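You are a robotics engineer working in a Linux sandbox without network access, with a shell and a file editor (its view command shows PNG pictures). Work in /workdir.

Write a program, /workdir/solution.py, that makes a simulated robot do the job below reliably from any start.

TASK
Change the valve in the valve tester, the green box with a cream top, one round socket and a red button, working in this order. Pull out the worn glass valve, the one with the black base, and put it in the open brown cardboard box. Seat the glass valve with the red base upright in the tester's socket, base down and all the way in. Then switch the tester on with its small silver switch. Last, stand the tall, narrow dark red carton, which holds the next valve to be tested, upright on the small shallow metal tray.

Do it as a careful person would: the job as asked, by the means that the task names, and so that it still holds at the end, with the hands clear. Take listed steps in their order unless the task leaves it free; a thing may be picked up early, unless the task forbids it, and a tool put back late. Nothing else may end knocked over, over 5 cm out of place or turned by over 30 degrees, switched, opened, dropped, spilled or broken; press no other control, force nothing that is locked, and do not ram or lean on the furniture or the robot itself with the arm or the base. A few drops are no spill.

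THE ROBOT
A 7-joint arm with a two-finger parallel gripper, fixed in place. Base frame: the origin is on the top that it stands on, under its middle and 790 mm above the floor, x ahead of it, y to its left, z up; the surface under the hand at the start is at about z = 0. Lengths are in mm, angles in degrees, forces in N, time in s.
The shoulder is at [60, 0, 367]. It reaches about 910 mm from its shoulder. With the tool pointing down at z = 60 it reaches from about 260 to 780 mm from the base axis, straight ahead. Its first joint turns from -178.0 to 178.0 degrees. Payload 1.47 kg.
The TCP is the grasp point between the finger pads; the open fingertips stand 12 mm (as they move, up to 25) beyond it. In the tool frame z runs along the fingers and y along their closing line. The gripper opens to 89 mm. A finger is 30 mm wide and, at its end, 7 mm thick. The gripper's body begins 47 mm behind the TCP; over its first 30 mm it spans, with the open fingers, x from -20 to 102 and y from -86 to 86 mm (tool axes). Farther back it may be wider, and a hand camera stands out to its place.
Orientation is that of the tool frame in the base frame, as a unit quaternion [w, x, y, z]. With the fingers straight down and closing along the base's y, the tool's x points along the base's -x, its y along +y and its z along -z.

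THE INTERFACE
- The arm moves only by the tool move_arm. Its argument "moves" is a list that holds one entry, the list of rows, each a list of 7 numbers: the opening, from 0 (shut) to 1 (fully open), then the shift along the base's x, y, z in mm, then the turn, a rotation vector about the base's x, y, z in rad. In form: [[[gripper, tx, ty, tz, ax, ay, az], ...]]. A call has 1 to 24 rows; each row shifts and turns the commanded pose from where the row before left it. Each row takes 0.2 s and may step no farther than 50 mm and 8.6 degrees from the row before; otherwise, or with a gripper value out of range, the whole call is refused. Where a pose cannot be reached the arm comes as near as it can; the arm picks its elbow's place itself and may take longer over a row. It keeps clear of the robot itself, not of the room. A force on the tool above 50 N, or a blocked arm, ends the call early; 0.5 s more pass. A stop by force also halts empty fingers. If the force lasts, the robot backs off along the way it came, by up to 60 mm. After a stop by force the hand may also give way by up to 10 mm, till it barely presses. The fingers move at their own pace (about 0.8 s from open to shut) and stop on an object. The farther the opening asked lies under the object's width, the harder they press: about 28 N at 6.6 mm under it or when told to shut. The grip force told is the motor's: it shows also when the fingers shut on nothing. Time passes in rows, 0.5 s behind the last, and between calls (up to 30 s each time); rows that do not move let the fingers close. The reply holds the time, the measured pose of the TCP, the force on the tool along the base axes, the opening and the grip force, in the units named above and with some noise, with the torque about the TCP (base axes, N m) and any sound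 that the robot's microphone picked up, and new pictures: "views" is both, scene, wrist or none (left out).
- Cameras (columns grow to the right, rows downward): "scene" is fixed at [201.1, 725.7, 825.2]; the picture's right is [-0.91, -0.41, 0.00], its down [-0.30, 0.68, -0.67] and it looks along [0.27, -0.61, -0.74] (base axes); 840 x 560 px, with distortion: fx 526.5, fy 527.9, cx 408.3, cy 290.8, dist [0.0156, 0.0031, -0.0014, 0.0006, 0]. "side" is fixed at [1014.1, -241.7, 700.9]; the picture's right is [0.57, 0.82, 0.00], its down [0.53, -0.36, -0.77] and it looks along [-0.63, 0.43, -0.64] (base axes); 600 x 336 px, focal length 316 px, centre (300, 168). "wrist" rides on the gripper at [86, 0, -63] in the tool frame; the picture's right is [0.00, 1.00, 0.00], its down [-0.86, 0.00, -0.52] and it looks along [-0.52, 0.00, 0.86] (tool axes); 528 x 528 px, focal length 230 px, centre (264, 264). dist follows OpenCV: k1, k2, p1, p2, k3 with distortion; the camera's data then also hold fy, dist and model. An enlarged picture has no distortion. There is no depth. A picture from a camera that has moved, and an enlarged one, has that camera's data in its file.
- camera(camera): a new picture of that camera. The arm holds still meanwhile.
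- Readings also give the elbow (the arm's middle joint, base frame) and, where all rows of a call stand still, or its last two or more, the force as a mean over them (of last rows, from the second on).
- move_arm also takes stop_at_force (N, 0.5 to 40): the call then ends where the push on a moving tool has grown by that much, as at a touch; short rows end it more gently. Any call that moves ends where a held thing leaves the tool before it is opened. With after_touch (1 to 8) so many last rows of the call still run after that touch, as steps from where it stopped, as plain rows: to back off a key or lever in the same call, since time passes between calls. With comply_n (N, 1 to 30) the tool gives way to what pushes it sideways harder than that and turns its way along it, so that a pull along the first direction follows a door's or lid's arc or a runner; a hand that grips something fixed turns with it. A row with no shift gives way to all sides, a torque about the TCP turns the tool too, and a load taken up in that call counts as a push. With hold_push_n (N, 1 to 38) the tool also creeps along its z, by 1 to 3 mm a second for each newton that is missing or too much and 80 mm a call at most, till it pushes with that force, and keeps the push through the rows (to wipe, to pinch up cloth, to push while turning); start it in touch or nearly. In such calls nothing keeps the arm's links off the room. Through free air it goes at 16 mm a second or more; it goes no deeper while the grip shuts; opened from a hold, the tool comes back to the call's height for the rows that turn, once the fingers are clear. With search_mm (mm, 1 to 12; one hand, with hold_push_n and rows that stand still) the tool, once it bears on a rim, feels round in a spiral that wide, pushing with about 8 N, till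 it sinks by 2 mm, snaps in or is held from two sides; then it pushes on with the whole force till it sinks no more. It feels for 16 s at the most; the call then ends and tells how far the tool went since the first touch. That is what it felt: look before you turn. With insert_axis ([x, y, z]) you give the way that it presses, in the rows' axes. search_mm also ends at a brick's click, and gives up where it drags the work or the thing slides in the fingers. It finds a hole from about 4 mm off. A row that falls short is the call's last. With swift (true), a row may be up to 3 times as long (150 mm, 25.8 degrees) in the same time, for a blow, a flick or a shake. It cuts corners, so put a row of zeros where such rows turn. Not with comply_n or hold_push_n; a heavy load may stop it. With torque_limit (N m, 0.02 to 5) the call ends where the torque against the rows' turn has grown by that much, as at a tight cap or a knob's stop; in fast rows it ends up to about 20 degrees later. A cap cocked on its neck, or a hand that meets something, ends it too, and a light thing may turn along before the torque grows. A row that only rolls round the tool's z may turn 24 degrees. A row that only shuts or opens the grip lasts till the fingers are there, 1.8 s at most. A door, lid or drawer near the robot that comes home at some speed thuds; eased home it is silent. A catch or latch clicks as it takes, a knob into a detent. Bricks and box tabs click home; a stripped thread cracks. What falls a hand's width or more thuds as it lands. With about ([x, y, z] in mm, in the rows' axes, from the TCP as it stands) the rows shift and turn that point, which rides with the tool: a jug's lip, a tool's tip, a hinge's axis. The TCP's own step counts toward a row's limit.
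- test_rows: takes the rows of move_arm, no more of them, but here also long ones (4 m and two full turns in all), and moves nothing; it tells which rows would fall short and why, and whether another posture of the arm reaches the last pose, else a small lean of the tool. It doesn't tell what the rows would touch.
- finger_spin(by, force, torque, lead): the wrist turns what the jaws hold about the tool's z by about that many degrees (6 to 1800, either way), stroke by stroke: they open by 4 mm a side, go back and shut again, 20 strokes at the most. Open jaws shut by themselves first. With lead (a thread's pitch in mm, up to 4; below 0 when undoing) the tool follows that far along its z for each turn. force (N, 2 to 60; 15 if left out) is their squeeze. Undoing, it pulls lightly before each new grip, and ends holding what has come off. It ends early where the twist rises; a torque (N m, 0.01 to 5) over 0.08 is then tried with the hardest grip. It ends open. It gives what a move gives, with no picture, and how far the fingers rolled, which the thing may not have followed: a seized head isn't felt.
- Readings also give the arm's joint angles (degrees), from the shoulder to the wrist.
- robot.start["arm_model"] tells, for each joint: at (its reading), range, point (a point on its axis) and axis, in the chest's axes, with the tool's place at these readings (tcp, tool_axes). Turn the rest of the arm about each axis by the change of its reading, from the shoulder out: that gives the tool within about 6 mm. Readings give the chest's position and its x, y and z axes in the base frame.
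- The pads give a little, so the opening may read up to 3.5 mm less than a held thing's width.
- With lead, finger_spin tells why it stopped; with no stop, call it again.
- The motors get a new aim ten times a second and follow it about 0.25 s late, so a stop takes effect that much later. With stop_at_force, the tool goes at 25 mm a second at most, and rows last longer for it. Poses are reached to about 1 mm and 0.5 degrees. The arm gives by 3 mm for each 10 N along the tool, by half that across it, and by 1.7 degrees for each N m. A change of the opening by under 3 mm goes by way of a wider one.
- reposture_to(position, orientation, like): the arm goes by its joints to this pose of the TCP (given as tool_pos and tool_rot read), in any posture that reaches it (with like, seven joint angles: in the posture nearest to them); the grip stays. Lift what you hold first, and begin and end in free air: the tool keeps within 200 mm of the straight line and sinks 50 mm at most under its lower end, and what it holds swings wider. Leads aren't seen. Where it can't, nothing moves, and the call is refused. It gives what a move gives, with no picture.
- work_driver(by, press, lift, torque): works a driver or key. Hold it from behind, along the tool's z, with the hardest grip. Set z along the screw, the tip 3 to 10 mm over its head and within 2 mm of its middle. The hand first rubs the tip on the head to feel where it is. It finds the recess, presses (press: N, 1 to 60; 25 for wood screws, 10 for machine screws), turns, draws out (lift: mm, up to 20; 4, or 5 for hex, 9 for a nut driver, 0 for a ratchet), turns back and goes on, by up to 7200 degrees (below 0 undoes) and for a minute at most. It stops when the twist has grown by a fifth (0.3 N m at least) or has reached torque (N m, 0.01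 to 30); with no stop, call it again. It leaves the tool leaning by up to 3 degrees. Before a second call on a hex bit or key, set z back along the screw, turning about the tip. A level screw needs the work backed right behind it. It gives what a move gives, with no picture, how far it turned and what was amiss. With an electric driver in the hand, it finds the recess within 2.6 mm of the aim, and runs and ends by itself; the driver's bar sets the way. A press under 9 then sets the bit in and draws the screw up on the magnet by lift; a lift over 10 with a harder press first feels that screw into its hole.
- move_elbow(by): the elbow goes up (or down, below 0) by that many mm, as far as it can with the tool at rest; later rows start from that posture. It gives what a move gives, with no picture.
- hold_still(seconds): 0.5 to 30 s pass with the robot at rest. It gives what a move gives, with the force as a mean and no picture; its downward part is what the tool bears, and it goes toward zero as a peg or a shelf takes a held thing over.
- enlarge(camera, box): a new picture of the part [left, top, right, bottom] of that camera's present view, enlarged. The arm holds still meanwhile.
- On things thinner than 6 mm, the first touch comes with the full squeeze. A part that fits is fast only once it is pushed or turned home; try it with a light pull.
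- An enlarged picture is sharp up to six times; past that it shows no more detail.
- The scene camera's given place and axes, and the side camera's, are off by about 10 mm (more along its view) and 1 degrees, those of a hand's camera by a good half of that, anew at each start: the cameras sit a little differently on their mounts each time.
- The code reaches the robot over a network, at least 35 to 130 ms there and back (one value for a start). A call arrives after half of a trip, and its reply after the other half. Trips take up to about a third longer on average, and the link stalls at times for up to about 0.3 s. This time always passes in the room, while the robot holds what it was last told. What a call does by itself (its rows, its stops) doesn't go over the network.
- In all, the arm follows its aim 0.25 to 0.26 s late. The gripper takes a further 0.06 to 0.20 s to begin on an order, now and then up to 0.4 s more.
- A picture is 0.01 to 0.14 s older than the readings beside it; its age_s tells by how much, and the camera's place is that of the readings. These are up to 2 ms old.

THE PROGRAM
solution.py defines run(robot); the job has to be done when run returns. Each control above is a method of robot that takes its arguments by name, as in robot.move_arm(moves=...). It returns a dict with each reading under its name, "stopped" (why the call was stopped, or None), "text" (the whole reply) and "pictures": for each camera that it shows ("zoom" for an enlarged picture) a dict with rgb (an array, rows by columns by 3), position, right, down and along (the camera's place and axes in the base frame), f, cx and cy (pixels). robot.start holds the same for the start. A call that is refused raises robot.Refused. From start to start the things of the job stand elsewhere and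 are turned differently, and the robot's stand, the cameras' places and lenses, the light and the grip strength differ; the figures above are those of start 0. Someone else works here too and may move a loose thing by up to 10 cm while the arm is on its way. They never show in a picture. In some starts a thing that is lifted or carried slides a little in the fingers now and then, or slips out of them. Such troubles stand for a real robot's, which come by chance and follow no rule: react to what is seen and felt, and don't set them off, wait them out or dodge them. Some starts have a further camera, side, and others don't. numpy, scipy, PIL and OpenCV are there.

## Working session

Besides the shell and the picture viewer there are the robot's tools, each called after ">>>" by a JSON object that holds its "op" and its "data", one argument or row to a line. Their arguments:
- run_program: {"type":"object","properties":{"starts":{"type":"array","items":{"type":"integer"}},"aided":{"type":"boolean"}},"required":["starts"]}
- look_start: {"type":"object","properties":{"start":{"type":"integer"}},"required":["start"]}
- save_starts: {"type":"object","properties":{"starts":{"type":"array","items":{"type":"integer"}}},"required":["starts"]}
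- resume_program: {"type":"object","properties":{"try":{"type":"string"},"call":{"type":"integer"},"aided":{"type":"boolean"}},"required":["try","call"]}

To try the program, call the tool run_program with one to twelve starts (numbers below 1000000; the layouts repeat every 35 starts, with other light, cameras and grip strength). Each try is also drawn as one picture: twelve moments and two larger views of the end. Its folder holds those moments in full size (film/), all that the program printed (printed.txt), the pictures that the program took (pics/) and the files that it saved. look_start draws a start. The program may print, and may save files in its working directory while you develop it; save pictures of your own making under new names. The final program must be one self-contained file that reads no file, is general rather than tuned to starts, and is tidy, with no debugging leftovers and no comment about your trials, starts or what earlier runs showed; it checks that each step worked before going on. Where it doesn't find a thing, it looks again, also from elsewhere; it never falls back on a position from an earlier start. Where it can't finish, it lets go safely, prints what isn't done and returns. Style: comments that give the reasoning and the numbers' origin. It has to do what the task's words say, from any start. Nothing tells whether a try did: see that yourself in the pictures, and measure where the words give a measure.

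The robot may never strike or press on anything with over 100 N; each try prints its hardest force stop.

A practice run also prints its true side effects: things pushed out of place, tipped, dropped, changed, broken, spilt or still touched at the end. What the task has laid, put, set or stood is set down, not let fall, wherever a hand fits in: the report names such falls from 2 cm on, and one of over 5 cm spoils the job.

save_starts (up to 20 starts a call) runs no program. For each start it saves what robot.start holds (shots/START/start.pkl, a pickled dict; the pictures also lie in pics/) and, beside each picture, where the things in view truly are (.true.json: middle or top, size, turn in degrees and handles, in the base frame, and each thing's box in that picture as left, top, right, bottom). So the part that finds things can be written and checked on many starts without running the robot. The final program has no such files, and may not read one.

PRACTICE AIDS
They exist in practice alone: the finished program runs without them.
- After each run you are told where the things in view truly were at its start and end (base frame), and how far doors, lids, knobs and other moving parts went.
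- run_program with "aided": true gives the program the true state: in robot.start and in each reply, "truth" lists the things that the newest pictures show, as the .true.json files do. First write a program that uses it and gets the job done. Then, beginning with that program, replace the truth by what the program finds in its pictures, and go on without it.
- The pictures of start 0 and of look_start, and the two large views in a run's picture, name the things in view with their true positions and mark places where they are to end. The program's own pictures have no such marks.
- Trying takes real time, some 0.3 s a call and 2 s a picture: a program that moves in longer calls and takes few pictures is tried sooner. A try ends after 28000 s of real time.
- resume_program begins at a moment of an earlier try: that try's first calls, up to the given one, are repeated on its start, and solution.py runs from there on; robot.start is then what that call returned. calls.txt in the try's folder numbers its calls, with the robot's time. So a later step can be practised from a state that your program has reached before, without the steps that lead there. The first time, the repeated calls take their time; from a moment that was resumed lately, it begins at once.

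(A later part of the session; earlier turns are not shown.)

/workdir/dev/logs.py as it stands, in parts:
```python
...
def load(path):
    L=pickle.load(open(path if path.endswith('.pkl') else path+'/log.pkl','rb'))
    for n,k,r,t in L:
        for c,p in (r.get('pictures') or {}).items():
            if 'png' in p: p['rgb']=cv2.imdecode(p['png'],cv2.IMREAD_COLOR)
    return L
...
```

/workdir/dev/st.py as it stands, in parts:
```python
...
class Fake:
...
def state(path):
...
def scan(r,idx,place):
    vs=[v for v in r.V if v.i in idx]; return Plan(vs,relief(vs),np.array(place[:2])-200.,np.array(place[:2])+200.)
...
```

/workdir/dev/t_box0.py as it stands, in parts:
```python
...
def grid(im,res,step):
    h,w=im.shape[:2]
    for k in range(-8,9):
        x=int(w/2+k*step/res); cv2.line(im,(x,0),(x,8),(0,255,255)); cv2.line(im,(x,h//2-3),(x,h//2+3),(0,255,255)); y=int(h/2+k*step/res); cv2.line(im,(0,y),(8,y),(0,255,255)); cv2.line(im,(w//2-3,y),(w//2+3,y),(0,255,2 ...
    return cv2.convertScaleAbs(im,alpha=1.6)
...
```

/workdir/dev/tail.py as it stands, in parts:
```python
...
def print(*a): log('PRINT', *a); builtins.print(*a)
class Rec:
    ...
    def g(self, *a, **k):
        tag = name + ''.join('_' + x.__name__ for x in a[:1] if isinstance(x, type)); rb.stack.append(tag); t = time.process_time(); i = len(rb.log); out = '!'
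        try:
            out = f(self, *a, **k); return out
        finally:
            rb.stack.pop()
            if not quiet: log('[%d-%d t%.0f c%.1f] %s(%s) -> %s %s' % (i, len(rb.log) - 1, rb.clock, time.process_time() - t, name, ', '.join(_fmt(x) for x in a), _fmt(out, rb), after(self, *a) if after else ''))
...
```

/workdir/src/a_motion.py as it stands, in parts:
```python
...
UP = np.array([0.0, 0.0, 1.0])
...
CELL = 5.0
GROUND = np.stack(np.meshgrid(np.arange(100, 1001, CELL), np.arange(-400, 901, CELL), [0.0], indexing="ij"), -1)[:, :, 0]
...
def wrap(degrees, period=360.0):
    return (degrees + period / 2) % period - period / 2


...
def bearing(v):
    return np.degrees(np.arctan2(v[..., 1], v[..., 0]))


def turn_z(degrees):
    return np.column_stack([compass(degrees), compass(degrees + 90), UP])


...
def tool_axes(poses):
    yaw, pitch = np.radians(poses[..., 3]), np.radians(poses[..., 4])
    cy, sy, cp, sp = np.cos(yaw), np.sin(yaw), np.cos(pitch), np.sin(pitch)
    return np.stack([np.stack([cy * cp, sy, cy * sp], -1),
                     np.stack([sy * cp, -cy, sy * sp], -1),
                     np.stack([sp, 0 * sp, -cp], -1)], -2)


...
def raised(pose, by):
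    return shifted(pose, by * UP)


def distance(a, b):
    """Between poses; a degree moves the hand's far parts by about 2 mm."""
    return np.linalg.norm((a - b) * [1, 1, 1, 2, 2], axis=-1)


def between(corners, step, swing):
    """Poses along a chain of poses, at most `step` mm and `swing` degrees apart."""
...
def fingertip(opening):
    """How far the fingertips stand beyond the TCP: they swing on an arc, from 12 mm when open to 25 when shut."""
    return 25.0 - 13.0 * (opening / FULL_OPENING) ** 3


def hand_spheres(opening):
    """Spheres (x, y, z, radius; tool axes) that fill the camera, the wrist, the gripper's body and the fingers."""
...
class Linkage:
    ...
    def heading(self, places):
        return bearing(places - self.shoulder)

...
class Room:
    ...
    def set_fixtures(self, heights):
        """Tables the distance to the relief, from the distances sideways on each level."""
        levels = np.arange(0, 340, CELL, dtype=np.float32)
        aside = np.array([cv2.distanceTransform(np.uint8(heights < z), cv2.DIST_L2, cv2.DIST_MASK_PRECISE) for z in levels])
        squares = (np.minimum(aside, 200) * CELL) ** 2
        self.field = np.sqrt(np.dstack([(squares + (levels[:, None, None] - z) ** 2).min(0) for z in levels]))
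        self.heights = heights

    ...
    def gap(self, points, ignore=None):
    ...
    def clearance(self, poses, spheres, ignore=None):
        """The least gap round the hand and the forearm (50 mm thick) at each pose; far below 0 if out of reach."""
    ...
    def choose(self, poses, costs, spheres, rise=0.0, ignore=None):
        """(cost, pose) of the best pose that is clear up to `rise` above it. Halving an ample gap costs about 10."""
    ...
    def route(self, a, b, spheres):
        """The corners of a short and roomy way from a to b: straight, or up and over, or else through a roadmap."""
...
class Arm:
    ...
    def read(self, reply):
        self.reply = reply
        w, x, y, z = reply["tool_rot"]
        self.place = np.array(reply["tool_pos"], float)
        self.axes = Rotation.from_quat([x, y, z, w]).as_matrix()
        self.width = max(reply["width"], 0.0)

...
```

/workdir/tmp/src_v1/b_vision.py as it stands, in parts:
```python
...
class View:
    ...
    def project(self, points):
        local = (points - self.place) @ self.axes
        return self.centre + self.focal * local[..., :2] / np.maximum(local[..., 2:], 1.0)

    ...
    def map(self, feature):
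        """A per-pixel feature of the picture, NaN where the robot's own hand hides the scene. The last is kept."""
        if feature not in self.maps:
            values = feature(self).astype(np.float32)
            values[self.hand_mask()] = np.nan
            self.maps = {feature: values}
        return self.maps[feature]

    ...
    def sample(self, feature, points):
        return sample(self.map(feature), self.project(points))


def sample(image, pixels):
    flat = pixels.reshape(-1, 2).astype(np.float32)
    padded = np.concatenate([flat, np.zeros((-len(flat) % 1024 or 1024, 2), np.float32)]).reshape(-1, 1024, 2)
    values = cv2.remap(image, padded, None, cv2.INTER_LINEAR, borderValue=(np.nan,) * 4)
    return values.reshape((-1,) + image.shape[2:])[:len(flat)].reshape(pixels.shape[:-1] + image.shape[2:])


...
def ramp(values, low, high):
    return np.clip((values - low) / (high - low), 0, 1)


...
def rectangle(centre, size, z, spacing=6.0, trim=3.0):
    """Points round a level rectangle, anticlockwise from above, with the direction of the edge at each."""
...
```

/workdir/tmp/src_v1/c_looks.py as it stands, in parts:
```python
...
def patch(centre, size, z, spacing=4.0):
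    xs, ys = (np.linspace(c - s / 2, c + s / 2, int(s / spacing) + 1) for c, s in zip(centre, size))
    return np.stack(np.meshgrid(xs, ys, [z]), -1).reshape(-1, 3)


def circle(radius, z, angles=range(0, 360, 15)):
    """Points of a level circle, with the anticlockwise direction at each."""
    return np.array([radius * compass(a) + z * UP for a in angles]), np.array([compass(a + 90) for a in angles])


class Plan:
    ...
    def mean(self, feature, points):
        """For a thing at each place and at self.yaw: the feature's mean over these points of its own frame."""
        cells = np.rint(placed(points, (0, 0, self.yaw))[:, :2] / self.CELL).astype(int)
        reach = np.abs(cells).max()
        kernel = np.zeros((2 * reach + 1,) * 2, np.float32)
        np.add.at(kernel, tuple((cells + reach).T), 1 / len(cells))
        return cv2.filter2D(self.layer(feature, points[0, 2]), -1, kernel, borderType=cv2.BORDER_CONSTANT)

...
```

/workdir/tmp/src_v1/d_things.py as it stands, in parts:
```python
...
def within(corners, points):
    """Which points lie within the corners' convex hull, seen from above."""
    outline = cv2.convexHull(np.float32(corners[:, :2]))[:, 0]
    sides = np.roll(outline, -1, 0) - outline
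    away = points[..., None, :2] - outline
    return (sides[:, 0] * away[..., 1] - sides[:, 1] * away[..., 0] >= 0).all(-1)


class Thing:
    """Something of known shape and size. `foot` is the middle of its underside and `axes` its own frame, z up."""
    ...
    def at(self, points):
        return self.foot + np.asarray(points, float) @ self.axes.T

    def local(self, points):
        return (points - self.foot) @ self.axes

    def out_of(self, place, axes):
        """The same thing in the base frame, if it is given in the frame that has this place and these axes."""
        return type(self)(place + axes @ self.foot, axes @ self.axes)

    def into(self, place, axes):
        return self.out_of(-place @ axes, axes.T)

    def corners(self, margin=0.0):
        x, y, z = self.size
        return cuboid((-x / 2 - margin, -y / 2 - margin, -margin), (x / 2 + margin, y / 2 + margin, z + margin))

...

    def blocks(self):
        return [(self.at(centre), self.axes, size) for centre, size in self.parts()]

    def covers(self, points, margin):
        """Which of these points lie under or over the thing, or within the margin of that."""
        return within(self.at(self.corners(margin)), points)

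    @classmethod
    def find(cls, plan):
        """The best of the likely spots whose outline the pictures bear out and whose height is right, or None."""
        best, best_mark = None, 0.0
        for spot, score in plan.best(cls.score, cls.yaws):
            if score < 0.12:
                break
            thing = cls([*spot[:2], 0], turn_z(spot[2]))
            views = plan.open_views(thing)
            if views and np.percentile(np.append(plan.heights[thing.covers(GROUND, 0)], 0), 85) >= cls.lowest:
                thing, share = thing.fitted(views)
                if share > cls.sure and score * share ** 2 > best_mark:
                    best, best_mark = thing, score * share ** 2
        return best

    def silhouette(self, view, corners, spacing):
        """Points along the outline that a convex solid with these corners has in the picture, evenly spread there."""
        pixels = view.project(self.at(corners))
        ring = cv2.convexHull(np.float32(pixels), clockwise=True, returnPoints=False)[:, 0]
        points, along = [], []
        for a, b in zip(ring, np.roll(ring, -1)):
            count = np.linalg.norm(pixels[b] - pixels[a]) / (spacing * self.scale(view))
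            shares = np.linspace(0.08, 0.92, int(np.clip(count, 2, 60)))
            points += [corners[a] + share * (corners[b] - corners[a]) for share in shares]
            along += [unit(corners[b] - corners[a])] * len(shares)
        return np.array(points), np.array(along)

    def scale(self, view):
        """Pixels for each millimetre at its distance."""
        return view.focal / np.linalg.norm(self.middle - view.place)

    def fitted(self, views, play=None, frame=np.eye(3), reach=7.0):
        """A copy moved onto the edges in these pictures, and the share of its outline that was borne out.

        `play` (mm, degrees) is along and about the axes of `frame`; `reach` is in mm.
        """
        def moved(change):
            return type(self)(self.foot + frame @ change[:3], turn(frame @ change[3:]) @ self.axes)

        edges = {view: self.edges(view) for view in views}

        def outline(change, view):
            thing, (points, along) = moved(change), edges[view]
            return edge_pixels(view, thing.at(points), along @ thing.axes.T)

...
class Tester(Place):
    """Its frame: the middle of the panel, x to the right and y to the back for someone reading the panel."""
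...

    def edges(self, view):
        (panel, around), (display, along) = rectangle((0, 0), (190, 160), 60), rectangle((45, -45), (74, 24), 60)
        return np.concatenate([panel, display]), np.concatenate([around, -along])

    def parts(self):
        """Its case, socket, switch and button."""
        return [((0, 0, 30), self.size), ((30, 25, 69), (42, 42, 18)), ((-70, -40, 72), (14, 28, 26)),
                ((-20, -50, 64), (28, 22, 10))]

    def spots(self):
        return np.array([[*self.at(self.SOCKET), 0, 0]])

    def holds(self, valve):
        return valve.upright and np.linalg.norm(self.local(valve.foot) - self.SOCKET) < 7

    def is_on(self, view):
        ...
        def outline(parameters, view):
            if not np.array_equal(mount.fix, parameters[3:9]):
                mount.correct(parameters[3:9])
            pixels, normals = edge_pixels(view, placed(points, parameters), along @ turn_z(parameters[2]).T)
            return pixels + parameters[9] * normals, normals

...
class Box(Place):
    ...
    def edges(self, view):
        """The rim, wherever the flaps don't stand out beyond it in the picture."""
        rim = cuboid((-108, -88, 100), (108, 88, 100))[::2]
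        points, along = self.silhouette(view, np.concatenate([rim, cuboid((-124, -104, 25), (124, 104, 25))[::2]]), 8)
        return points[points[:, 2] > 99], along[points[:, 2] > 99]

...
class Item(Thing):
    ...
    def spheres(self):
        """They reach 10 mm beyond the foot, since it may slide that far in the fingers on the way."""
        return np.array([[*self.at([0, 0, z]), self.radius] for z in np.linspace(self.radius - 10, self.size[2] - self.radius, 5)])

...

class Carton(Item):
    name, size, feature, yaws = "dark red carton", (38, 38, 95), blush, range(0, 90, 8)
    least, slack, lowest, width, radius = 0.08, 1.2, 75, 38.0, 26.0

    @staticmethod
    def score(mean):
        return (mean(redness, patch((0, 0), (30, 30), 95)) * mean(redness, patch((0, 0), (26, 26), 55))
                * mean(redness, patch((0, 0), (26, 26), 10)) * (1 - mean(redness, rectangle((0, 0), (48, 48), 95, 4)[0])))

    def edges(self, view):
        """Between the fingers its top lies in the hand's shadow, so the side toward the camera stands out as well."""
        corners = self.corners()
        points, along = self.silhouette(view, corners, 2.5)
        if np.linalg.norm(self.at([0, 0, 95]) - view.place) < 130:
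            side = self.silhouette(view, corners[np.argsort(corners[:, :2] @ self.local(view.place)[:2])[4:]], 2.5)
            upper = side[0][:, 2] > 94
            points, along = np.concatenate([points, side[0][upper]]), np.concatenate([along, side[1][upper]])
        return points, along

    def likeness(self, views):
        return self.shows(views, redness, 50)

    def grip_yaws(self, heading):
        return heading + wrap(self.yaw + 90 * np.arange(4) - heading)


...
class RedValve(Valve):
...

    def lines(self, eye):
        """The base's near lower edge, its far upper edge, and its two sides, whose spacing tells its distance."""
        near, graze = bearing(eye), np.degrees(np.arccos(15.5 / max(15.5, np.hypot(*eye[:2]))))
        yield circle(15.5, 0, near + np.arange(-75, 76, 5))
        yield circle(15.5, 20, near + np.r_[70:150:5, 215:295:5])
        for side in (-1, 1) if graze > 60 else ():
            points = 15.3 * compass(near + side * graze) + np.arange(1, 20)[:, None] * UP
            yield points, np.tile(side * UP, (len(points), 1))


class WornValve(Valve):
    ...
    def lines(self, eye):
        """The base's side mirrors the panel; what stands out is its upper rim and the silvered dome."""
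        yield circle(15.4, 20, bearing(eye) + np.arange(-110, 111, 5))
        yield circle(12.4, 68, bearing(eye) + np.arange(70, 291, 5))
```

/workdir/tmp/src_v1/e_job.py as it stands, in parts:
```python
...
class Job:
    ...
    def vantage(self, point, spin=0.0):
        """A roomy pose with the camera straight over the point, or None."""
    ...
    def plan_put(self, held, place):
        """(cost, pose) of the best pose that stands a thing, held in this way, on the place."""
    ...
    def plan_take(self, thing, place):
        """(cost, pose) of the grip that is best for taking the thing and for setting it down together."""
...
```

```bash
cd /workdir/dev; ls ../tmp/st_*; nproc; cat t_grip.py | head -30; cat > t_chain.py <<'EOF'
from st import *
import copy
def load_state(f, start):
    job=Job(Fake(start)); h,th=pickle.load(open(f,'rb')); job.room.set_fixtures(h)
    for n,(foot,axes) in th.items(): job.things[globals()[n]]=globals()[n](foot,axes)
    return job
START=pickle.load(open('/workdir/shots/1/start.pkl','rb'))
def length(p): return sum(distance(a,b) for a,b in zip(p,p[1:]))
def go(job,out,pose,sph):
    a=job.arm.pose; t=time.process_time(); way=job.room.route(a,pose,sph); P=between([a]+way,10,4); g=job.room.clearance(P,sph)
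    out.append((time.process_time()-t,g.min(),length([a]+way)/max(distance(a,pose),50),len(way))); job.arm.pose=pose
def chain(job,out,steps=((WornValve,Box),(RedValve,Tester),(None,None),(Carton,Tray))):
    job.arm.pose=job.vantage(job.things[Tester].foot,-70)
    if job.arm.pose is None: job.arm.pose=job.vantage(job.things[Tester].foot,0)
    costs=[]
    for kind,goal in steps:
        if kind is None:
            tester=job.things[Tester]; heading=job.linkage.heading(tester.foot); tips=tester.at(Tester.SWITCH+[0,-32,13])
            poses=np.array([[*tips,heading+wrap(tester.yaw+side-heading),pitch] for side in (180,0) for pitch in (15,5,25)]); poses[:,:3]-=fingertip(0)*tool_axes(poses)[...,2]
            c,pose=job.room.choose(poses,np.abs(poses[:,3]-heading)/40+np.abs(poses[:,4]-15)/5,hand_spheres(0),70,Tester)
            if pose is None: return 'switch no room',costs
            try: go(job,out,raised(pose,70),hand_spheres(89)); go(job,out,job.vantage(tester.at(Tester.DISPLAY.mean(0))),hand_spheres(89))
            except Trouble as e: return 'switch route',costs
            continue
        thing,place=job.things[kind],job.things[goal]
        c,pose=job.plan_take(thing,place); costs.append(c)
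        if pose is None: return kind.__name__+' no plan',costs
        try: go(job,out,raised(pose,70),hand_spheres(89))
        except Trouble as e: return kind.__name__+' route take',costs
        held=thing.into(pose[:3],tool_axes(pose)); del job.things[kind]
        p2=job.plan_put(held,place)[1]
        try: go(job,out,raised(p2,place.hover),np.concatenate([hand_spheres(kind.width),held.spheres()]))
        except Trouble as e: return kind.__name__+' route put',costs
        job.things[kind]=held.out_of(p2[:3],tool_axes(p2))
    return 'ok',costs
if __name__=='__main__':
    for f in sorted(glob.glob('/workdir/tmp/st_*.pkl')):
        job=load_state(f,START); out=[]
        if len(job.things)<7: print(f,'missing',list(job.things)); continue
        pos=' '.join('%s(%d,%d,%d)'%(k.__name__[:3],*job.things[k].foot[:2],job.things[k].yaw) for k in (Box,Tray,Carton,RedValve,WornValve))
        t=time.process_time(); res,costs=chain(job,out); o=np.array(out)
        print(f[16:-4],pos,res,np.array(costs),'t%.1f'%(time.process_time()-t),'maxroute %.1f mingap %.0f maxratio %.1f'%(o[:,0].max(),o[:,1].min(),o[:,2].max()))
EOF
python3 t_chain.py
```

```text
../tmp/st_008_start3.pkl
../tmp/st_009_start10.pkl
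../tmp/st_009_start12.pkl
../tmp/st_009_start14.pkl
../tmp/st_009_start2.pkl
../tmp/st_009_start6.pkl
../tmp/st_009_start8.pkl
../tmp/st_011_start1.pkl
../tmp/st_011_start11.pkl
../tmp/st_011_start13.pkl
../tmp/st_011_start5.pkl
../tmp/st_011_start7.pkl
../tmp/st_011_start9.pkl
../tmp/st_012_start35.pkl
../tmp/st_012_start39.pkl
../tmp/st_012_start51.pkl
../tmp/st_012_start53.pkl
../tmp/st_012_start54.pkl
../tmp/st_012_start85.pkl
../tmp/st_013_start0.pkl
../tmp/st_013_start1.pkl
../tmp/st_013_start11.pkl
../tmp/st_013_start13.pkl
../tmp/st_013_start17.pkl
../tmp/st_013_start5.pkl
2
"""replays check_grip on logged pictures: collects (view, believed-in-hand, truth-in-hand)"""
from pv import *
import re
def setup(path):
    r=Run(path); f=f'/workdir/tmp/cal_{r.name}.npy'
    sv=r.views('survey')
    r.mount.bench_tint=np.zeros(2)
    r.mount.bench_tint=np.nanmedian([sample(tint(v),v.project(GROUND[40:130:2,80:190:2])) for v in sv[:12]],(0,1,2))
    if os.path.exists(f): r.mount.correct(np.load(f))
    else:
        t=Tester([*r.panel[:2],0],turn_z(r.panel[2])); t=t.calibrated(sv[:12]); t.calibrated(sv[:12]+r.views('look_from')[:3]); np.save(f,r.mount.fix)
    for v in r.V: v.maps.clear()
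    return r
def cases(r,kind):
    name={RedValve:'power valve',Carton:'boxed power valve'}[kind]; out=[]; ref=None
    for v in r.V:
        u=tr(v,name,v.tool_place)
        if u is None or np.linalg.norm(np.array(u['centre'])-v.tool_place)>60: continue
        if v.tag=='confirm_'+kind.__name__: ref=(v,u)
        if v.tag=='check_grip' and ref: out.append((v,u,ref))
    return out
if __name__=='__main__':
    data=[]
    for p in sys.argv[1:]:
        r=setup(p)
        for kind in (RedValve,Carton):
            for v,u,ref in cases(r,kind):
                v.maps.clear(); ref[0].maps.clear(); data.append((r.name,kind.__name__,v,u,ref))
                print(r.name,kind.__name__,v.i,v.tool_axes.T@(np.array(u['centre'])-v.tool_place),u['tilt'],'ref',ref[0].tool_axes.T@(np.array(ref[1]['centre'])-ref[0].tool_place),'pitch %.0f'%np.degrees(np.arcsin(v.tool_axes[2,0])),u.keys() if len(data)==1 else '')
008_start3 Box(628,650,162) Tra(641,149,14) Car(421,233,65) Red(514,20,0) Wor(731,-52,0) ok [30.8  5.3  3.7] t50.2 maxroute 2.4 mingap 16 maxratio 1.4
009_start10 Box(359,433,146) Tra(689,160,138) Car(646,74,23) Red(454,267,0) Wor(731,-52,0) ok [ 3.7  6.7 10.4] t8.8 maxroute 2.8 mingap 19 maxratio 1.1
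009_start12 Box(391,466,50) Tra(629,146,36) Car(550,200,71) Red(363,206,0) Wor(731,-52,0) ok [4.4 5.1 3. ] t11.6 maxroute 2.9 mingap 19 maxratio 1.3
009_start14 Box(505,521,58) Tra(666,162,28) Car(435,298,48) Red(531,36,0) Wor(731,-51,0) ok [4.4 7.7 1. ] t9.3 maxroute 3.0 mingap 19 maxratio 1.4
009_start2 Box(356,416,55) Tra(633,94,28) Car(541,47,34) Red(586,409,0) Wor(696,-87,0) ok [5.1 6.4 2.2] t7.6 maxroute 2.9 mingap 15 maxratio 1.1
009_start6 Box(535,539,141) Tra(608,91,39) Car(487,314,71) Red(331,216,0) Wor(731,-52,0) ok [3.4 4.8 1.7] t8.5 maxroute 2.5 mingap 19 maxratio 1.1
009_start8 Box(359,414,136) Tra(645,92,44) Car(569,147,-2) Red(431,236,0) Wor(696,-86,0) ok [4.  6.7 2.3] t10.4 maxroute 2.8 mingap 15 maxratio 1.2
011_start1 Box(430,482,116) Tra(689,161,138) Car(593,221,31) Red(320,342,0) Wor(731,-51,0) ok [3.4 5.8 1.6] t10.9 maxroute 3.4 mingap 19 maxratio 1.2
011_start11 Box(399,441,97) Tra(666,130,126) Car(558,75,29) Red(566,296,0) Wor(731,-52,0) ok [3.4 6.8 3.9] t6.2 maxroute 3.4 mingap 19 maxratio 1.1
011_start13 Box(427,449,4) Tra(689,161,138) Car(557,61,43) Red(581,248,0) Wor(731,-52,0) ok [3.4 4.8 3.7] t7.1 maxroute 3.1 mingap 19 maxratio 1.1
011_start5 Box(453,473,14) Tra(689,161,138) Car(589,17,9) Red(517,203,-8) Wor(731,-52,0) ok [ 3.7 13.  18.4] t11.1 maxroute 3.4 mingap 19 maxratio 1.2
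011_start7 Box(490,495,66) Tra(562,212,56) Car(475,245,36) Red(376,304,-7) Wor(731,-52,0) ok [4.2 4.8 4.8] t14.0 maxroute 3.2 mingap 16 maxratio 1.2
011_start9 Box(393,382,63) Tra(724,196,138) Car(649,250,11) Red(526,275,0) Wor(766,-17,0) ok [4.3 8.7 1.3] t7.6 maxroute 3.0 mingap 20 maxratio 1.2
012_start35 Box(408,451,113) Tra(689,160,138) Car(625,98,44) Red(515,223,0) Wor(731,-53,0) ok [ 3.4 10.1  2.2] t9.8 maxroute 2.8 mingap 19 maxratio 1.2
012_start39 Box(600,615,40) Tra(654,125,138) Car(411,328,42) Red(578,72,0) Wor(732,-92,0) ok [9.  5.  1.6] t14.1 maxroute 2.4 mingap 15 maxratio 1.2
012_start51 Box(364,321,54) Tra(627,102,122) Car(532,136,38) Red(533,40,0) Wor(696,-87,0) ok [5.1 7.8 2.4] t10.8 maxroute 3.5 mingap 15 maxratio 1.2
012_start53 Box(449,501,86) Tra(689,161,138) Car(603,111,50) Red(527,257,0) Wor(731,-52,0) ok [3.7 5.3 2.6] t9.2 maxroute 3.0 mingap 19 maxratio 1.1
012_start54 Box(378,464,49) Tra(689,161,138) Car(444,264,11) Red(622,108,0) Wor(765,-50,0) ok [2.1 4.8 4. ] t8.1 maxroute 3.2 mingap 21 maxratio 1.1
012_start85 Box(355,364,102) Tra(689,161,138) Car(584,267,38) Red(616,41,0) Wor(731,-52,0) ok [3.4 6.4 2.2] t10.1 maxroute 3.5 mingap 19 maxratio 1.1
013_start0 Box(407,452,113) Tra(689,161,138) Car(625,99,44) Red(515,223,0) Wor(731,-52,0) ok [ 3.4 10.1  2.2] t10.3 maxroute 2.9 mingap 19 maxratio 1.2
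013_start1 Box(431,482,115) Tra(689,161,138) Car(593,221,31) Red(320,343,0) Wor(731,-51,0) ok [3.4 5.8 1.6] t9.5 maxroute 3.0 mingap 19 maxratio 1.2
013_start11 Box(398,442,97) Tra(665,130,126) Car(558,74,29) Red(566,296,0) Wor(731,-52,0) ok [3.4 6.7 3.9] t6.6 maxroute 3.0 mingap 19 maxratio 1.1
013_start13 Box(427,449,4) Tra(689,161,138) Car(557,61,43) Red(581,249,0) Wor(731,-52,0) ok [3.4 4.8 3.7] t6.8 maxroute 3.1 mingap 19 maxratio 1.1
013_start17 Box(457,409,39) Tra(689,161,138) Car(631,60,53) Red(371,194,0) Wor(736,-10,0) ok [4.2 6.5 3.4] t12.2 maxroute 2.6 mingap -1000 maxratio 1.3
013_start5 Box(453,474,14) Tra(689,161,138) Car(589,17,9) Red(517,203,0) Wor(731,-52,0) ok [ 3.7 13.6 18.4] t9.6 maxroute 2.7 mingap 19 maxratio 1.2
```

```bash
cd /workdir/dev; cat > t_mc.py <<'EOF'
from t_chain import *
FS=sorted(glob.glob('/workdir/tmp/st_*.pkl'))
def foot_gap(job,thing):
    """least level gap between a thing's outline and the rest (relief higher than 15, known things)"""
    c=thing.corners(); pts=np.concatenate([rectangle((0,0),thing.size[:2],z,6,0)[0] for z in (12,)]) if not isinstance(thing,Valve) else circle(15.5,12)[0]
    P=thing.at(pts); room=job.room
    d=ndimage.distance_transform_edt(room.heights<15)*CELL; g=ndimage.map_coordinates(d,((P-GROUND[0,0])/CELL).T[:2],order=1).min()+5
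    for k,t in job.things.items():
        if k is type(thing) or k in (Lamp,WornValve): continue
        l=np.abs(t.local(P)[:,:2])-np.array(t.size[:2])/2; g=min(g,(np.linalg.norm(np.maximum(l,0),axis=1)+np.minimum(l.max(1),0)).min())
        if thing.covers(t.foot,0): g=-1
    return g
if __name__=='__main__' and sys.argv[1]=='gaps':
    for f in FS:
        job=load_state(f,START); print(f[16:-4],{k.__name__:round(foot_gap(job,job.things[k])) for k in (Box,Tray,Carton,RedValve)},'box r %.0f h %.0f'%(np.linalg.norm(job.things[Box].foot-[60,0,0]),job.linkage.heading(job.things[Box].foot)))
elif __name__=='__main__':
    seed=int(sys.argv[1]); mg=float(sys.argv[3])
    for n in range(seed,seed+int(sys.argv[2])):
        rng=np.random.default_rng(n); f=FS[rng.integers(len(FS))]; job=load_state(f,START)
        for k in (Tray,Carton,RedValve): old=job.things.pop(k)
        for k,lo,hi in ((Tray,(540,70),(730,230)),(Carton,(300,0),(680,430)),(RedValve,(300,0),(680,430))):
            for i in range(3000):
                t=k([*rng.uniform(lo,hi),0],turn_z(rng.uniform(0,180)))
                if foot_gap(job,t)>mg: break
            job.things[k]=t
        pos=' '.join('%s(%d,%d,%d)'%(k.__name__[:3],*job.things[k].foot[:2],job.things[k].yaw) for k in (Box,Tray,Carton,RedValve))
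        out=[]; t=time.process_time(); res,costs=chain(job,out); o=np.array(out or [[0,0,0,0]])
        print(n,f[16:-4],pos,res,np.array(costs),'t%.1f'%(time.process_time()-t),'mingap %.0f maxratio %.1f'%(o[:,1].min(),o[:,2].max()),flush=True)
EOF
python3 t_mc.py gaps
```

```text
008_start3 {'Box': 16, 'Tray': 35, 'Carton': 28, 'RedValve': 38} box r 864 h 49
009_start10 {'Box': 26, 'Tray': 16, 'Carton': 15, 'RedValve': 32} box r 527 h 55
009_start12 {'Box': 36, 'Tray': 29, 'Carton': 27, 'RedValve': 59} box r 572 h 55
009_start14 {'Box': 39, 'Tray': 17, 'Carton': 73, 'RedValve': 39} box r 686 h 49
009_start2 {'Box': 54, 'Tray': 16, 'Carton': 32, 'RedValve': 26} box r 511 h 55
009_start6 {'Box': 33, 'Tray': 18, 'Carton': 39, 'RedValve': 91} box r 719 h 49
009_start8 {'Box': 29, 'Tray': 18, 'Carton': 31, 'RedValve': 35} box r 511 h 54
011_start1 {'Box': 35, 'Tray': 16, 'Carton': 41, 'RedValve': 41} box r 608 h 52
011_start11 {'Box': 38, 'Tray': 14, 'Carton': 23, 'RedValve': 21} box r 557 h 52
011_start13 {'Box': 21, 'Tray': 16, 'Carton': 36, 'RedValve': 44} box r 580 h 51
011_start5 {'Box': 31, 'Tray': 17, 'Carton': 14, 'RedValve': 21} box r 616 h 50
011_start7 {'Box': 37, 'Tray': 22, 'Carton': 24, 'RedValve': 75} box r 657 h 49
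011_start9 {'Box': 41, 'Tray': 16, 'Carton': 19, 'RedValve': 28} box r 508 h 49
012_start35 {'Box': 38, 'Tray': 17, 'Carton': 34, 'RedValve': 31} box r 570 h 52
012_start39 {'Box': 35, 'Tray': 16, 'Carton': 105, 'RedValve': 40} box r 819 h 49
012_start51 {'Box': 35, 'Tray': 17, 'Carton': 17, 'RedValve': 31} box r 443 h 47
012_start53 {'Box': 41, 'Tray': 17, 'Carton': 33, 'RedValve': 63} box r 635 h 52
012_start54 {'Box': 49, 'Tray': 16, 'Carton': 40, 'RedValve': 34} box r 563 h 55
012_start85 {'Box': 39, 'Tray': 16, 'Carton': 25, 'RedValve': 23} box r 469 h 51
013_start0 {'Box': 36, 'Tray': 16, 'Carton': 34, 'RedValve': 31} box r 570 h 52
013_start1 {'Box': 36, 'Tray': 17, 'Carton': 41, 'RedValve': 41} box r 609 h 52
013_start11 {'Box': 39, 'Tray': 14, 'Carton': 23, 'RedValve': 19} box r 557 h 53
013_start13 {'Box': 22, 'Tray': 16, 'Carton': 33, 'RedValve': 47} box r 580 h 51
013_start17 {'Box': 17, 'Tray': 16, 'Carton': 20, 'RedValve': 47} box r 570 h 46
013_start5 {'Box': 31, 'Tray': 16, 'Carton': 14, 'RedValve': 20} box r 616 h 50
```

```bash
cd /workdir/dev; export OMP_NUM_THREADS=1 OPENBLAS_NUM_THREADS=1; (timeout 560 python3 t_mc.py 0 45 14 > ../tmp/mc_a.txt 2>&1 &) ; timeout 560 python3 t_mc.py 100 45 14 > ../tmp/mc_b.txt 2>&1; sleep 5; cat ../tmp/mc_a.txt ../tmp/mc_b.txt | awk '{print}' | grep -v ' ok ' ; cat ../tmp/mc_a.txt ../tmp/mc_b.txt | wc -l; cat ../tmp/mc_a.txt ../tmp/mc_b.txt | grep ' ok ' | awk '{g=$(NF-2); if (g<9) print}'
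```

```text
60
30 009_start12 Box(391,466,50) Tra(614,146,138) Car(532,319,91) Red(390,196,100) ok [ 4.4 19.2  2.1] t18.7 mingap 8 maxratio 1.3
115 012_start51 Box(364,321,54) Tra(617,104,77) Car(563,413,144) Red(321,154,119) ok [ 5.1 18.4  3.5] t14.5 mingap 2 maxratio 1.3
```

```bash
cd /workdir; cat runs/013_start1/trace.txt | cut -c1-200 | sed -n 1,60p; echo ------; cat runs/013_start5/trace.txt | cut -c1-200 | sed -n 12,60p; cat dev/t_fall.py
```

```text
HOOK 430 (<class '<run_path>.WornValve'>, 0.55, 20)
      fit 0.79 Box[431.1 482.6   0. ] y116 t0 err[1.1 3.6 0. ] tt0
      fit 0.69 Box[404.3 492.1   0. ] y26 t0 err[-25.7  13.1   0. ] tt0
[33-32 t65 c7.9] recognise(Box, Plan) -> Box[431.1 482.6   0. ] y116 t0 err[1.1 3.6 0. ] tt0 
      fit 0.69 Tray[689.3 161.4   0. ] y138 t0 err[-1.7  0.4  0. ] tt0
      fit 0.36 Tray[896.2  86.2   0. ] y45 t0 err[205.2 -74.8   0. ] tt0
      fit 0.53 Tray[856.5 109.1   0. ] y135 t0 err[165.5 -51.9   0. ] tt0
[33-32 t65 c12.5] recognise(Tray, Plan) -> Tray[689.3 161.4   0. ] y138 t0 err[-1.7  0.4  0. ] tt0 
      fit 0.89 Carton[593.3 221.5   0. ] y31 t0 err[ 0.3 -0.5 -0.5] tt0
[33-32 t65 c2.3] recognise(Carton, Plan) -> Carton[593.3 221.5   0. ] y31 t0 err[ 0.3 -0.5 -0.5] tt0 
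      fit 0.68 RedValve[320.7 343.1   0. ] y0 t0 err[-1.3  1.1 -0.5] tt0
[33-32 t65 c1.2] recognise(RedValve, Plan) -> RedValve[320.7 343.1   0. ] y0 t0 err[-1.3  1.1 -0.5] tt0 
[33-32 t65 c0.4] recognise(WornValve, Plan) -> WornValve[731.8 -52.6  64. ] y0 t0 err[-0.2  0.4 -0.5] tt0 
[1-32 t65 c60.9] survey(0) -> True 
[33-32 t65 c0.3] plan_take(WornValve[731.8 -52.6  64. ] y0 t0, Box[431.1 482.6   0. ] y116 t0) -> (3.42, [731.8 -52.6 117.  -44.5  10. ]) 
      fit 0.65 Tester[734.9 -14.4   0. ] y-135 t0 err[-0.7 -0.3  1. ] ttNone
[34-34 t98 c0.1] confirm(Tester) -> [-0.5 -0.7  0. ] 
[33-43 t110 c0.3] take(WornValve, [731.8 -52.6 117.  -44.5  10. ]) -> None 
PRINT Trying again: the valve with the black base slipped out of the fingers
[47-48 t121 c0.0] back_off() -> None 
PRINT Trying again: there is no clear way for the arm
[55-54 t128 c0.0] back_off() -> None 
PRINT Trying again: there is no clear way for the arm
[61-60 t137 c0.0] back_off() -> None 
PRINT Trying again: there is no clear way for the arm
[67-66 t146 c0.0] back_off() -> None 
PRINT Trying again: there is no clear way for the arm
[73-72 t155 c0.0] back_off() -> None 
PRINT Trying again: there is no clear way for the arm
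[79-78 t164 c0.0] back_off() -> None 
PRINT Trying again: there is no clear way for the arm
[85-84 t174 c0.0] back_off() -> None 
PRINT Trying again: there is no clear way for the arm
[91-90 t183 c0.0] back_off() -> None 
PRINT Not done: putting the worn valve in the box; seating the new valve; switching the tester on; standing the carton on the tray
real 582 clock 183
------
      fit 0.60 RedValve[517.3 203.7   0. ] y0 t0 err[ 0.3 -1.3 -0.5] tt0
[33-32 t61 c1.1] recognise(RedValve, Plan) -> RedValve[517.3 203.7   0. ] y0 t0 err[ 0.3 -1.3 -0.5] tt0 
[33-32 t61 c0.4] recognise(WornValve, Plan) -> WornValve[732.  -52.8  64. ] y0 t0 err[ 0.   0.2 -0.5] tt0 
[1-32 t61 c61.0] survey(0) -> True 
[33-32 t61 c0.3] plan_take(WornValve[732.  -52.8  64. ] y0 t0, Box[453.7 474.3   0. ] y14 t0) -> (3.67, [732.  -52.8 117.  -44.5  10. ]) 
      fit 0.96 Tester[735.6 -13.6   0. ] y-135 t0 err[0.1 0.5 1. ] ttNone
[34-34 t94 c0.1] confirm(Tester) -> [-0.   0.3  0. ] 
[33-40 t103 c0.4] take(WornValve, [732.  -52.8 117.  -44.5  10. ]) -> None 
PRINT Trying again: the valve with the black base slipped out of the fingers
[44-45 t112 c0.0] back_off() -> None 
      fit 0.38 WornValve[374.6 -91.6  15.5] y0 t90 err[-230.1 -165.5    0.5] tt91
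[56-55 t123 c0.7] recognise(WornValve, Plan) -> WornValve[374.6 -91.6  15.5] y0 t90 err[-230.1 -165.5    0.5] tt91 
[56-55 t123 c8.2] plan_take(WornValve[374.6 -91.6  15.5] y0 t90, Box[453.7 474.3   0. ] y14 t0) -> (56.60, [430.4 -87.3  40.3   4.3 -33. ]) 
      fit 0.36 WornValve[382.  -98.5  15.5] y0 t90 err[-223.4 -166.8    0.5] tt91
[57-58 t140 c0.2] confirm(WornValve) -> [0. 0. 0.] 
    STOP 63 stopped in row 6: the force on the tool changed by as much as was asked; the commanded pos [428.5, -87.2, 60.9] [-0.6, -0.3, 0.3] 41.7
[56-64 t148 c0.2] take(WornValve, [430.4 -87.3  40.3   4.3 -33. ]) -> ! 
PRINT Trying again: stopped in row 6: the force on the tool changed by as much as was asked; the commanded pose now lies on the row's line, as far along as the tool got
[65-66 t152 c0.0] back_off() -> None 
[67-66 t152 c9.0] plan_take(WornValve[374.6 -91.6  15.5] y0 t90, Box[453.7 474.3   0. ] y14 t0) -> (56.60, [430.4 -87.3  40.3   4.3 -33. ]) 
      fit 0.28 WornValve[379.8 -97.   15.5] y0 t90 err[-225.4 -166.4    0.5] tt91
[68-69 t163 c0.1] confirm(WornValve) -> [0. 0. 0.] 
[67-78 t175 c0.2] take(WornValve, [430.4 -87.3  40.3   4.3 -33. ]) -> ! 
PRINT Trying again: the fingers didn't get the valve with the black base
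[79-80 t178 c0.0] back_off() -> None 
[91-90 t189 c0.7] recognise(WornValve, Plan) -> WornValve[432.3 113.3  15.5] y0 t90 err[-101.6 -128.5  -25.5] tt0 
[91-90 t189 c0.1] plan_take(WornValve[432.3 113.3  15.5] y0 t90, Box[453.7 474.3   0. ] y14 t0) -> (inf, None) 
[91-90 t189 c0.1] plan_take(WornValve[432.3 113.3  15.5] y0 t90, Bench[415.4  76.5   0. ] y0 t0) -> (inf, None) 
PRINT Trying again: the hand has no room to take the valve with the black base
[91-90 t189 c0.0] back_off() -> None 
      fit 0.37 WornValve[ 375.2 -108.6    0. ] y0 t0 err[-269.8 -185.6   25.5] tt91
[101-100 t208 c1.1] recognise(WornValve, Plan) -> WornValve[ 375.2 -108.6    0. ] y0 t0 err[-269.8 -185.6   25.5] tt91 
[101-100 t208 c0.2] plan_take(WornValve[ 375.2 -108.6    0. ] y0 t0, Box[453.7 474.3   0. ] y14 t0) -> (0.54, [ 375.2 -108.6   53.   -19.    10. ]) 
      fit 0.33 WornValve[ 372.6 -114.     0. ] y0 t0 err[-272.4 -191.    25.5] tt91
[102-103 t218 c0.1] confirm(WornValve) -> [0. 0. 0.] 
    STOP 108 stopped in row 5: the force on the tool changed by as much as was asked; the commanded pos [374.6, -108.1, 84.7] [-0.1, 0.8, 2.1] 54.4
[101-109 t225 c0.2] take(WornValve, [ 375.2 -108.6   53.   -19.    10. ]) -> ! 
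PRINT Trying again: stopped in row 5: the force on the tool changed by as much as was asked; the commanded pose now lies on the row's line, as far along as the tool got
[110-111 t228 c0.0] back_off() -> None 
[112-111 t228 c0.3] plan_take(WornValve[ 375.2 -108.6    0. ] y0 t0, Box[453.7 474.3   0. ] y14 t0) -> (0.54, [ 375.2 -108.6   53.   -19.    10. ]) 
      fit 0.39 WornValve[ 372.8 -114.5    0. ] y0 t0 err[-272.2 -191.5   25.5] tt91
[113-114 t231 c0.1] confirm(WornValve) -> [0. 0. 0.] 
    STOP 118 stopped in row 5: the force on the tool changed by as much as was asked; the commanded pos [376.1, -110.6, 84.0] [0.2, -0.3, 0.4] 53.9
[112-119 t237 c0.2] take(WornValve, [ 375.2 -108.6   53.   -19.    10. ]) -> ! 
PRINT Trying again: stopped in row 5: the force on the tool changed by as much as was asked; the commanded pose now lies on the row's line, as far along as the tool got
[120-121 t240 c0.0] back_off() -> None 
[122-121 t240 c0.2] plan_take(WornValve[ 375.2 -108.6    0. ] y0 t0, Box[453.7 474.3   0. ] y14 t0) -> (0.54, [ 375.2 -108.6   53.   -19.    10. ]) 
      fit 0.36 WornValve[ 372.7 -114.3    0. ] y0 t0 err[-272.3 -191.3   25.5] tt91
[123-124 t242 c0.2] confirm(WornValve) -> [0. 0. 0.] 
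from st import *
ims=[]
for p,idx,near in (('../runs/011_start7',range(76,85),(500,280)),('../runs/011_start5',range(91,101),(732,-53))):
    r,job=state(p); job.last_known[RedValve]=job.things.pop(RedValve); job.things.pop(WornValve)
    plan=scan(r,idx,near); th=job.recognise(RedValve,plan); print(p,th.middle,bearing(th.axes[:,2]),tr(plan.views[0],'power valve',th.middle)['centre'])
    for poses,costs in th.grips(job.linkage.heading(th.foot)):
        print(poses[0,3:],job.room.clearance(poses,hand_spheres(th.opening),RedValve))
    t=time.time(); print(job.plan_take(th,job.things[Tester]),time.time()-t)
    del job.things[RedValve]; b=Bench(job.room,th.middle*[1,1,0]); job.things[RedValve]=th
    c,pose=job.plan_take(th,b); print(c,pose,len(b.bare),time.time()-t)
    if pose is not None: print(job.plan_put(th.into(pose[:3],tool_axes(pose)),b))
    im=hmap(job); dots(im,np.column_stack([(902.5-b.bare[:,1])*.8,(1002.5-b.bare[:,0])*.8]),(255,255,255))
    ims.append(im[100:720,200:850])
cv2.imwrite('/workdir/tmp/m1.png',np.hstack(ims))
```

```bash
cd /workdir/dev; cat > t_worn.py <<'EOF'
from st import *
ims=[]
for p,lo,near in (('../runs/013_start1',48,(559,318,15)),('../runs/013_start5',45,(645,77,15))):
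    r,job=state(p)
    n=0
    for v in r.V:
        if v.i<lo: continue
        u=tr(v,'power valve',np.array(near))
        if u is None or np.linalg.norm(np.array(u['centre'])-near)>60: print(v.i,v.tag,'not seen'); continue
        px=v.project(np.array(u['centre'],float)); print(v.i,v.tag,u['centre'],u.get('turn'),px,v.place)
        if n<6 and (px>20).all() and (px<500).all():
            n+=1; im=cv2.getRectSubPix(bgr(v),(130,130),tuple(map(float,px))); ims.append(cv2.resize(im,None,fx=2.3,fy=2.3,interpolation=cv2.INTER_CUBIC))
    while len(ims)%6: ims.append(0*ims[0])
print(u)
cv2.imwrite('/workdir/tmp/m1.png',np.vstack([np.hstack(ims[i:i+6]) for i in range(0,len(ims),6)]))
EOF
python3 t_worn.py | cut -c1-250 | awk 'NR<14 || (NR>34 && NR<50)'
```

```text
50 look_from [559.0, 318.0, 15.0] None [203.6 166.1] [537.8 232.4 280.7]
52 look_from [559.0, 318.0, 15.0] None [285.8 168.4] [503.2 306.2 280.1]
54 look_from [559.0, 318.0, 15.0] None [258.8 189.2] [456.6 244.7 331.9]
56 look_from [559.0, 318.0, 15.0] None [202.8 166.4] [539.4 232.4 281.4]
58 look_from [559.0, 318.0, 15.0] None [281.1 170.2] [506.9 303.4 283. ]
60 look_from [559.0, 318.0, 15.0] None [257.6 187.7] [456.1 241.6 331. ]
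62 look_from [559.0, 318.0, 15.0] None [204.  166.5] [538.2 232.8 281.7]
64 look_from [559.0, 318.0, 15.0] None [283.5 169.5] [505.2 304.7 281.6]
66 look_from [559.0, 318.0, 15.0] None [258.7 187.2] [454.9 243.3 331.9]
68 look_from [559.0, 318.0, 15.0] None [205.6 165.4] [537.  232.9 281.7]
70 look_from [559.0, 318.0, 15.0] None [286.5 167.2] [501.8 305.5 280.6]
72 look_from [559.0, 318.0, 15.0] None [257.9 189.1] [455.  242.9 331.9]
74 look_from [559.0, 318.0, 15.0] None [203.6 165.6] [538.1 232.2 281.4]
94 look_from [645.0, 77.0, 15.0] None [ 507.2 -126.6] [424.9 160.3 275.2]
96 look_from [645.0, 77.0, 15.0] None [ 413.1 -173.6] [361.5 111.5 361.6]
98 look_from [645.0, 77.0, 15.0] None [ 224.2 -199.3] [381.3  22.8 363.5]
100 look_from [645.0, 77.0, 15.0] None [ 156.9 -163. ] [458.6   3.8 274.9]
103 confirm_WornValve [645.0, 77.0, 15.0] None [-1994.5 -1344.5] [ 449.7 -136.9  203.8]
114 confirm_WornValve [645.0, 77.0, 15.0] None [-2050.1 -1382.2] [ 448.2 -133.7  202.6]
124 confirm_WornValve [645.0, 77.0, 15.0] None [-2080.4 -1394.9] [ 448.3 -133.9  202.2]
134 confirm_WornValve [645.0, 77.0, 15.0] None [-2038.2 -1384.4] [ 448.4 -134.8  202.9]
{'name': 'power valve', 'centre': [645.0, 77.0, 15.0], 'size': [31.0, 31.0, 81.0], 'yaw': -73.0, 'tilt': 91, 'foot_top_z': [-3.0, 33.0]}
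```

View /workdir/tmp/m1.png

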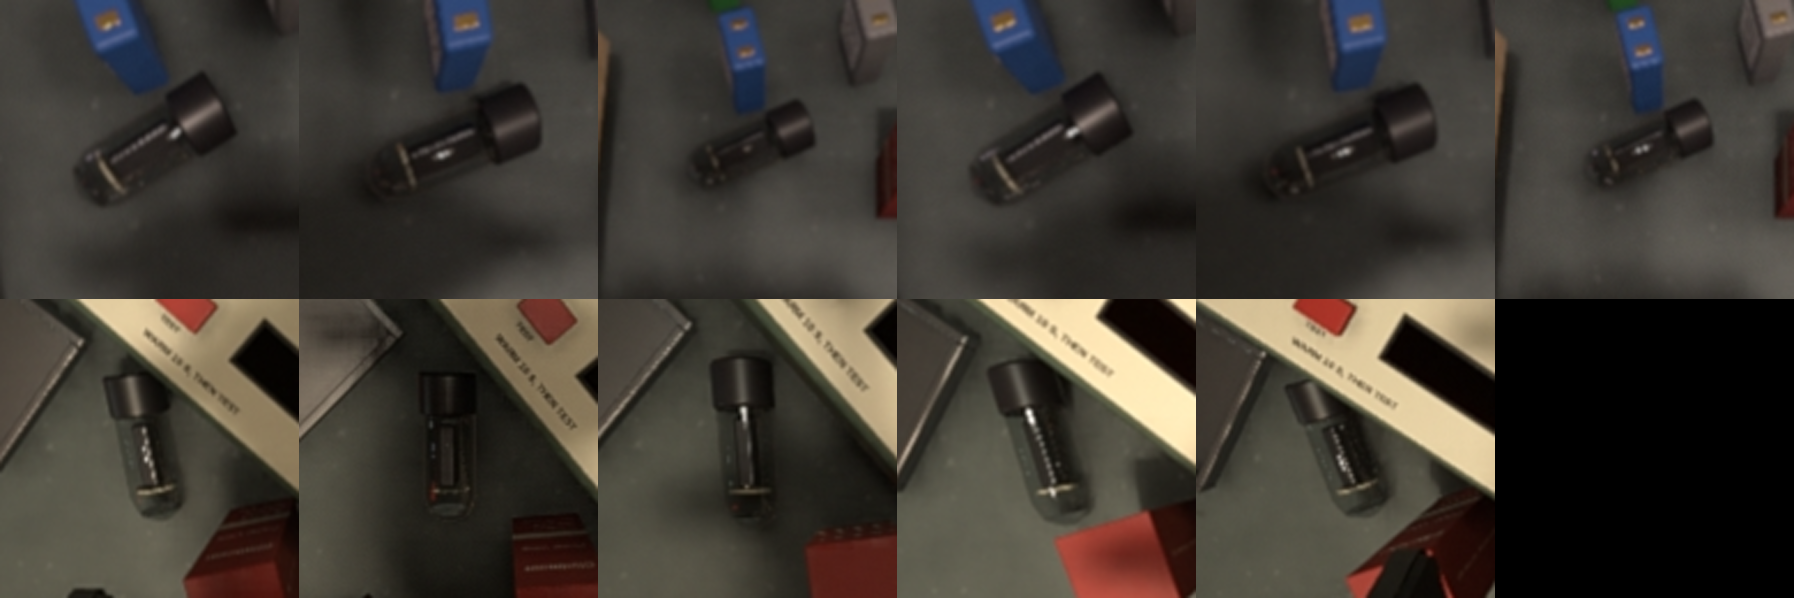

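```bash
cd /workdir; python3 - <<'EOF'
import re
p='src/d_things.py'; s=open(p).read()
old=s[s.index("    @classmethod\n    def find_fallen"):s.index("class Carton(Item)")]
new='''    @classmethod
    def find_fallen(cls, plan, room):
        """Standing or lying anywhere: a blob of its size that is new in the relief, with its colours and outline."""
        new = (room.gap(GROUND + plan.heights[..., None] * UP) > 12) & within(plan.grid.reshape(-1, 2), GROUND)
        labels, count = ndimage.label(ndimage.binary_closing(new))
        guesses = []
        for blob in (labels == label for label in range(1, count + 1)):
            if not 12 <= blob.sum() <= 350:
                continue
            cells = GROUND[blob]
            middle = cells.mean(0)
            floor = max([0] + [thing.floor for thing in room.things.values()
                               if isinstance(thing, Place) and thing.covers(middle, 0)])
            if np.percentile(plan.heights[blob], 80) - floor > 0.65 * cls.size[2]:
                guesses += [cls(middle + floor * UP, turn_z(yaw)) for yaw in cls.yaws[::3]]
                continue
            # The blob lacks whatever part is plain or lies close to another thing, so it may be off to either end.
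            along = np.linalg.eigh(np.cov(cells.T))[1][:, 2]
            middle += along * np.percentile((cells - middle) @ along, [2, 98]).mean() + (floor + cls.size[0] / 2) * UP
            guesses += [cls(middle + way * (off - cls.size[2] / 2), np.column_stack([UP, np.cross(way, UP), way]))
                        for way in (along, -along) for off in (0, -10, 10)]
        fits = [guess.fitted(plan.views, reach=10.0) for guess in guesses if guess.likeness(plan.views) > 0.2]
        thing, share = max(fits, key=lambda fit: fit[1] * fit[0].likeness(plan.views), default=(None, 0))
        if share < 0.4:
            return None
        thing.vouched = True
        return thing

    def shows(self, views, feature, z, aside=0.0):
        """The feature's mean over all pictures at this height on its long axis, or level with that and aside."""
        values = np.array([view.sample(feature, self.at(patch((0, aside), (8, 8), z))) for view in views])
        return np.nansum(values) / max(1, np.isfinite(values).sum())


'''
s=s.replace(old,new)
old=s[s.index("    def likeness(self, views):\n        return 0.5 + self.shows"):s.index("    def lines(self, eye):\n        \"\"\"The base's side mirrors")]
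new='''    def edges(self, view):
        """Lying, its glass shows too, as a little darker than the ground under it."""
        points, along = super().edges(view)
        if self.upright:
            return points, along
        glass = np.concatenate([circle(radius, z)[0] for radius, z in ((14, 22), (14, 68), (10, 77), (4, 81))])
        more, ahead = self.silhouette(view, glass, 1.5)
        return np.concatenate([points, more[more[:, 2] > 24]]), np.concatenate([along, ahead[more[:, 2] > 24]])

    def likeness(self, views):
        """Its base and the plate in its glass are darker than what lies beside them, by 0.3 to 0.8."""
        return np.prod([ramp(self.shows(views, darkness, z) - np.mean([self.shows(views, darkness, z, aside) for aside in (-24, 24)]), 0, 0.4)
                        for z in (10, 40)]) * (1 - self.shows(views, coloured, 10))

'''
s=s.replace(old,new)
open(p,'w').write(s)
EOF
cd dev; cat > t_worn2.py <<'EOF'
from st import *
ft=Thing.fitted
def fitted(self,views,*a,**k):
    r=ft(self,views,*a,**k); print('   guess',self.middle,'%.0f'%bearing(self.axes[:,2]),'like %.2f'%self.likeness(views),'-> %.2f'%r[1],r[0].middle,'%.0f'%bearing(r[0].axes[:,2]),'like %.2f'%r[0].likeness(views)); return r
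for p,idx,near in (('../runs/013_start1',range(48,56),(559,318)),('../runs/013_start5',range(45,56),(700,-10)),('../runs/013_start5',range(81,91),(400,-60)),('../runs/013_start5',range(91,101),(420,100))):
    r,job=state(p); job.last_known[WornValve]=job.things.pop(WornValve); Thing.fitted=fitted
    plan=scan(r,idx,near); print(p,len(plan.views)); th=WornValve.find_fallen(plan,job.room); print('=>',th and th.middle); Thing.fitted=ft
EOF
python3 t_worn2.py
```

```text
../runs/013_start1 3
   guess [563.2 315.   15.5] -41 like 0.63 -> 0.48 [561.8 315.7  15.5] -32 like 0.66
   guess [555.6 321.5  15.5] -41 like 0.66 -> 0.49 [561.8 315.6  15.5] -32 like 0.67
   guess [570.8 308.5  15.5] -41 like 0.97 -> 0.24 [571.2 309.2  15.5] -32 like 0.96
=> [561.8 315.6  15.5]
../runs/013_start5 5
   guess [648.3  78.2  15.5] -170 like 0.60 -> 0.74 [644.9  77.1  15.5] -176 like 0.77
   guess [658.2  79.9  15.5] -170 like 1.00 -> 0.51 [664.1  79.   15.5] -175 like 0.36
   guess [638.5  76.5  15.5] -170 like 0.46 -> 0.74 [644.9  77.1  15.5] -176 like 0.77
   guess [648.3  78.2  15.5] 10 like 0.97 -> 0.50 [651.1  77.8  15.5] 5 like 0.68
   guess [638.5  76.5  15.5] 10 like 0.74 -> 0.51 [650.5  77.8  15.5] 5 like 0.82
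   guess [658.2  79.9  15.5] 10 like 0.88 -> 0.50 [651.6  78.   15.5] 3 like 0.39
=> [644.9  77.1  15.5]
../runs/013_start5 5
=> None
../runs/013_start5 5
=> None
```

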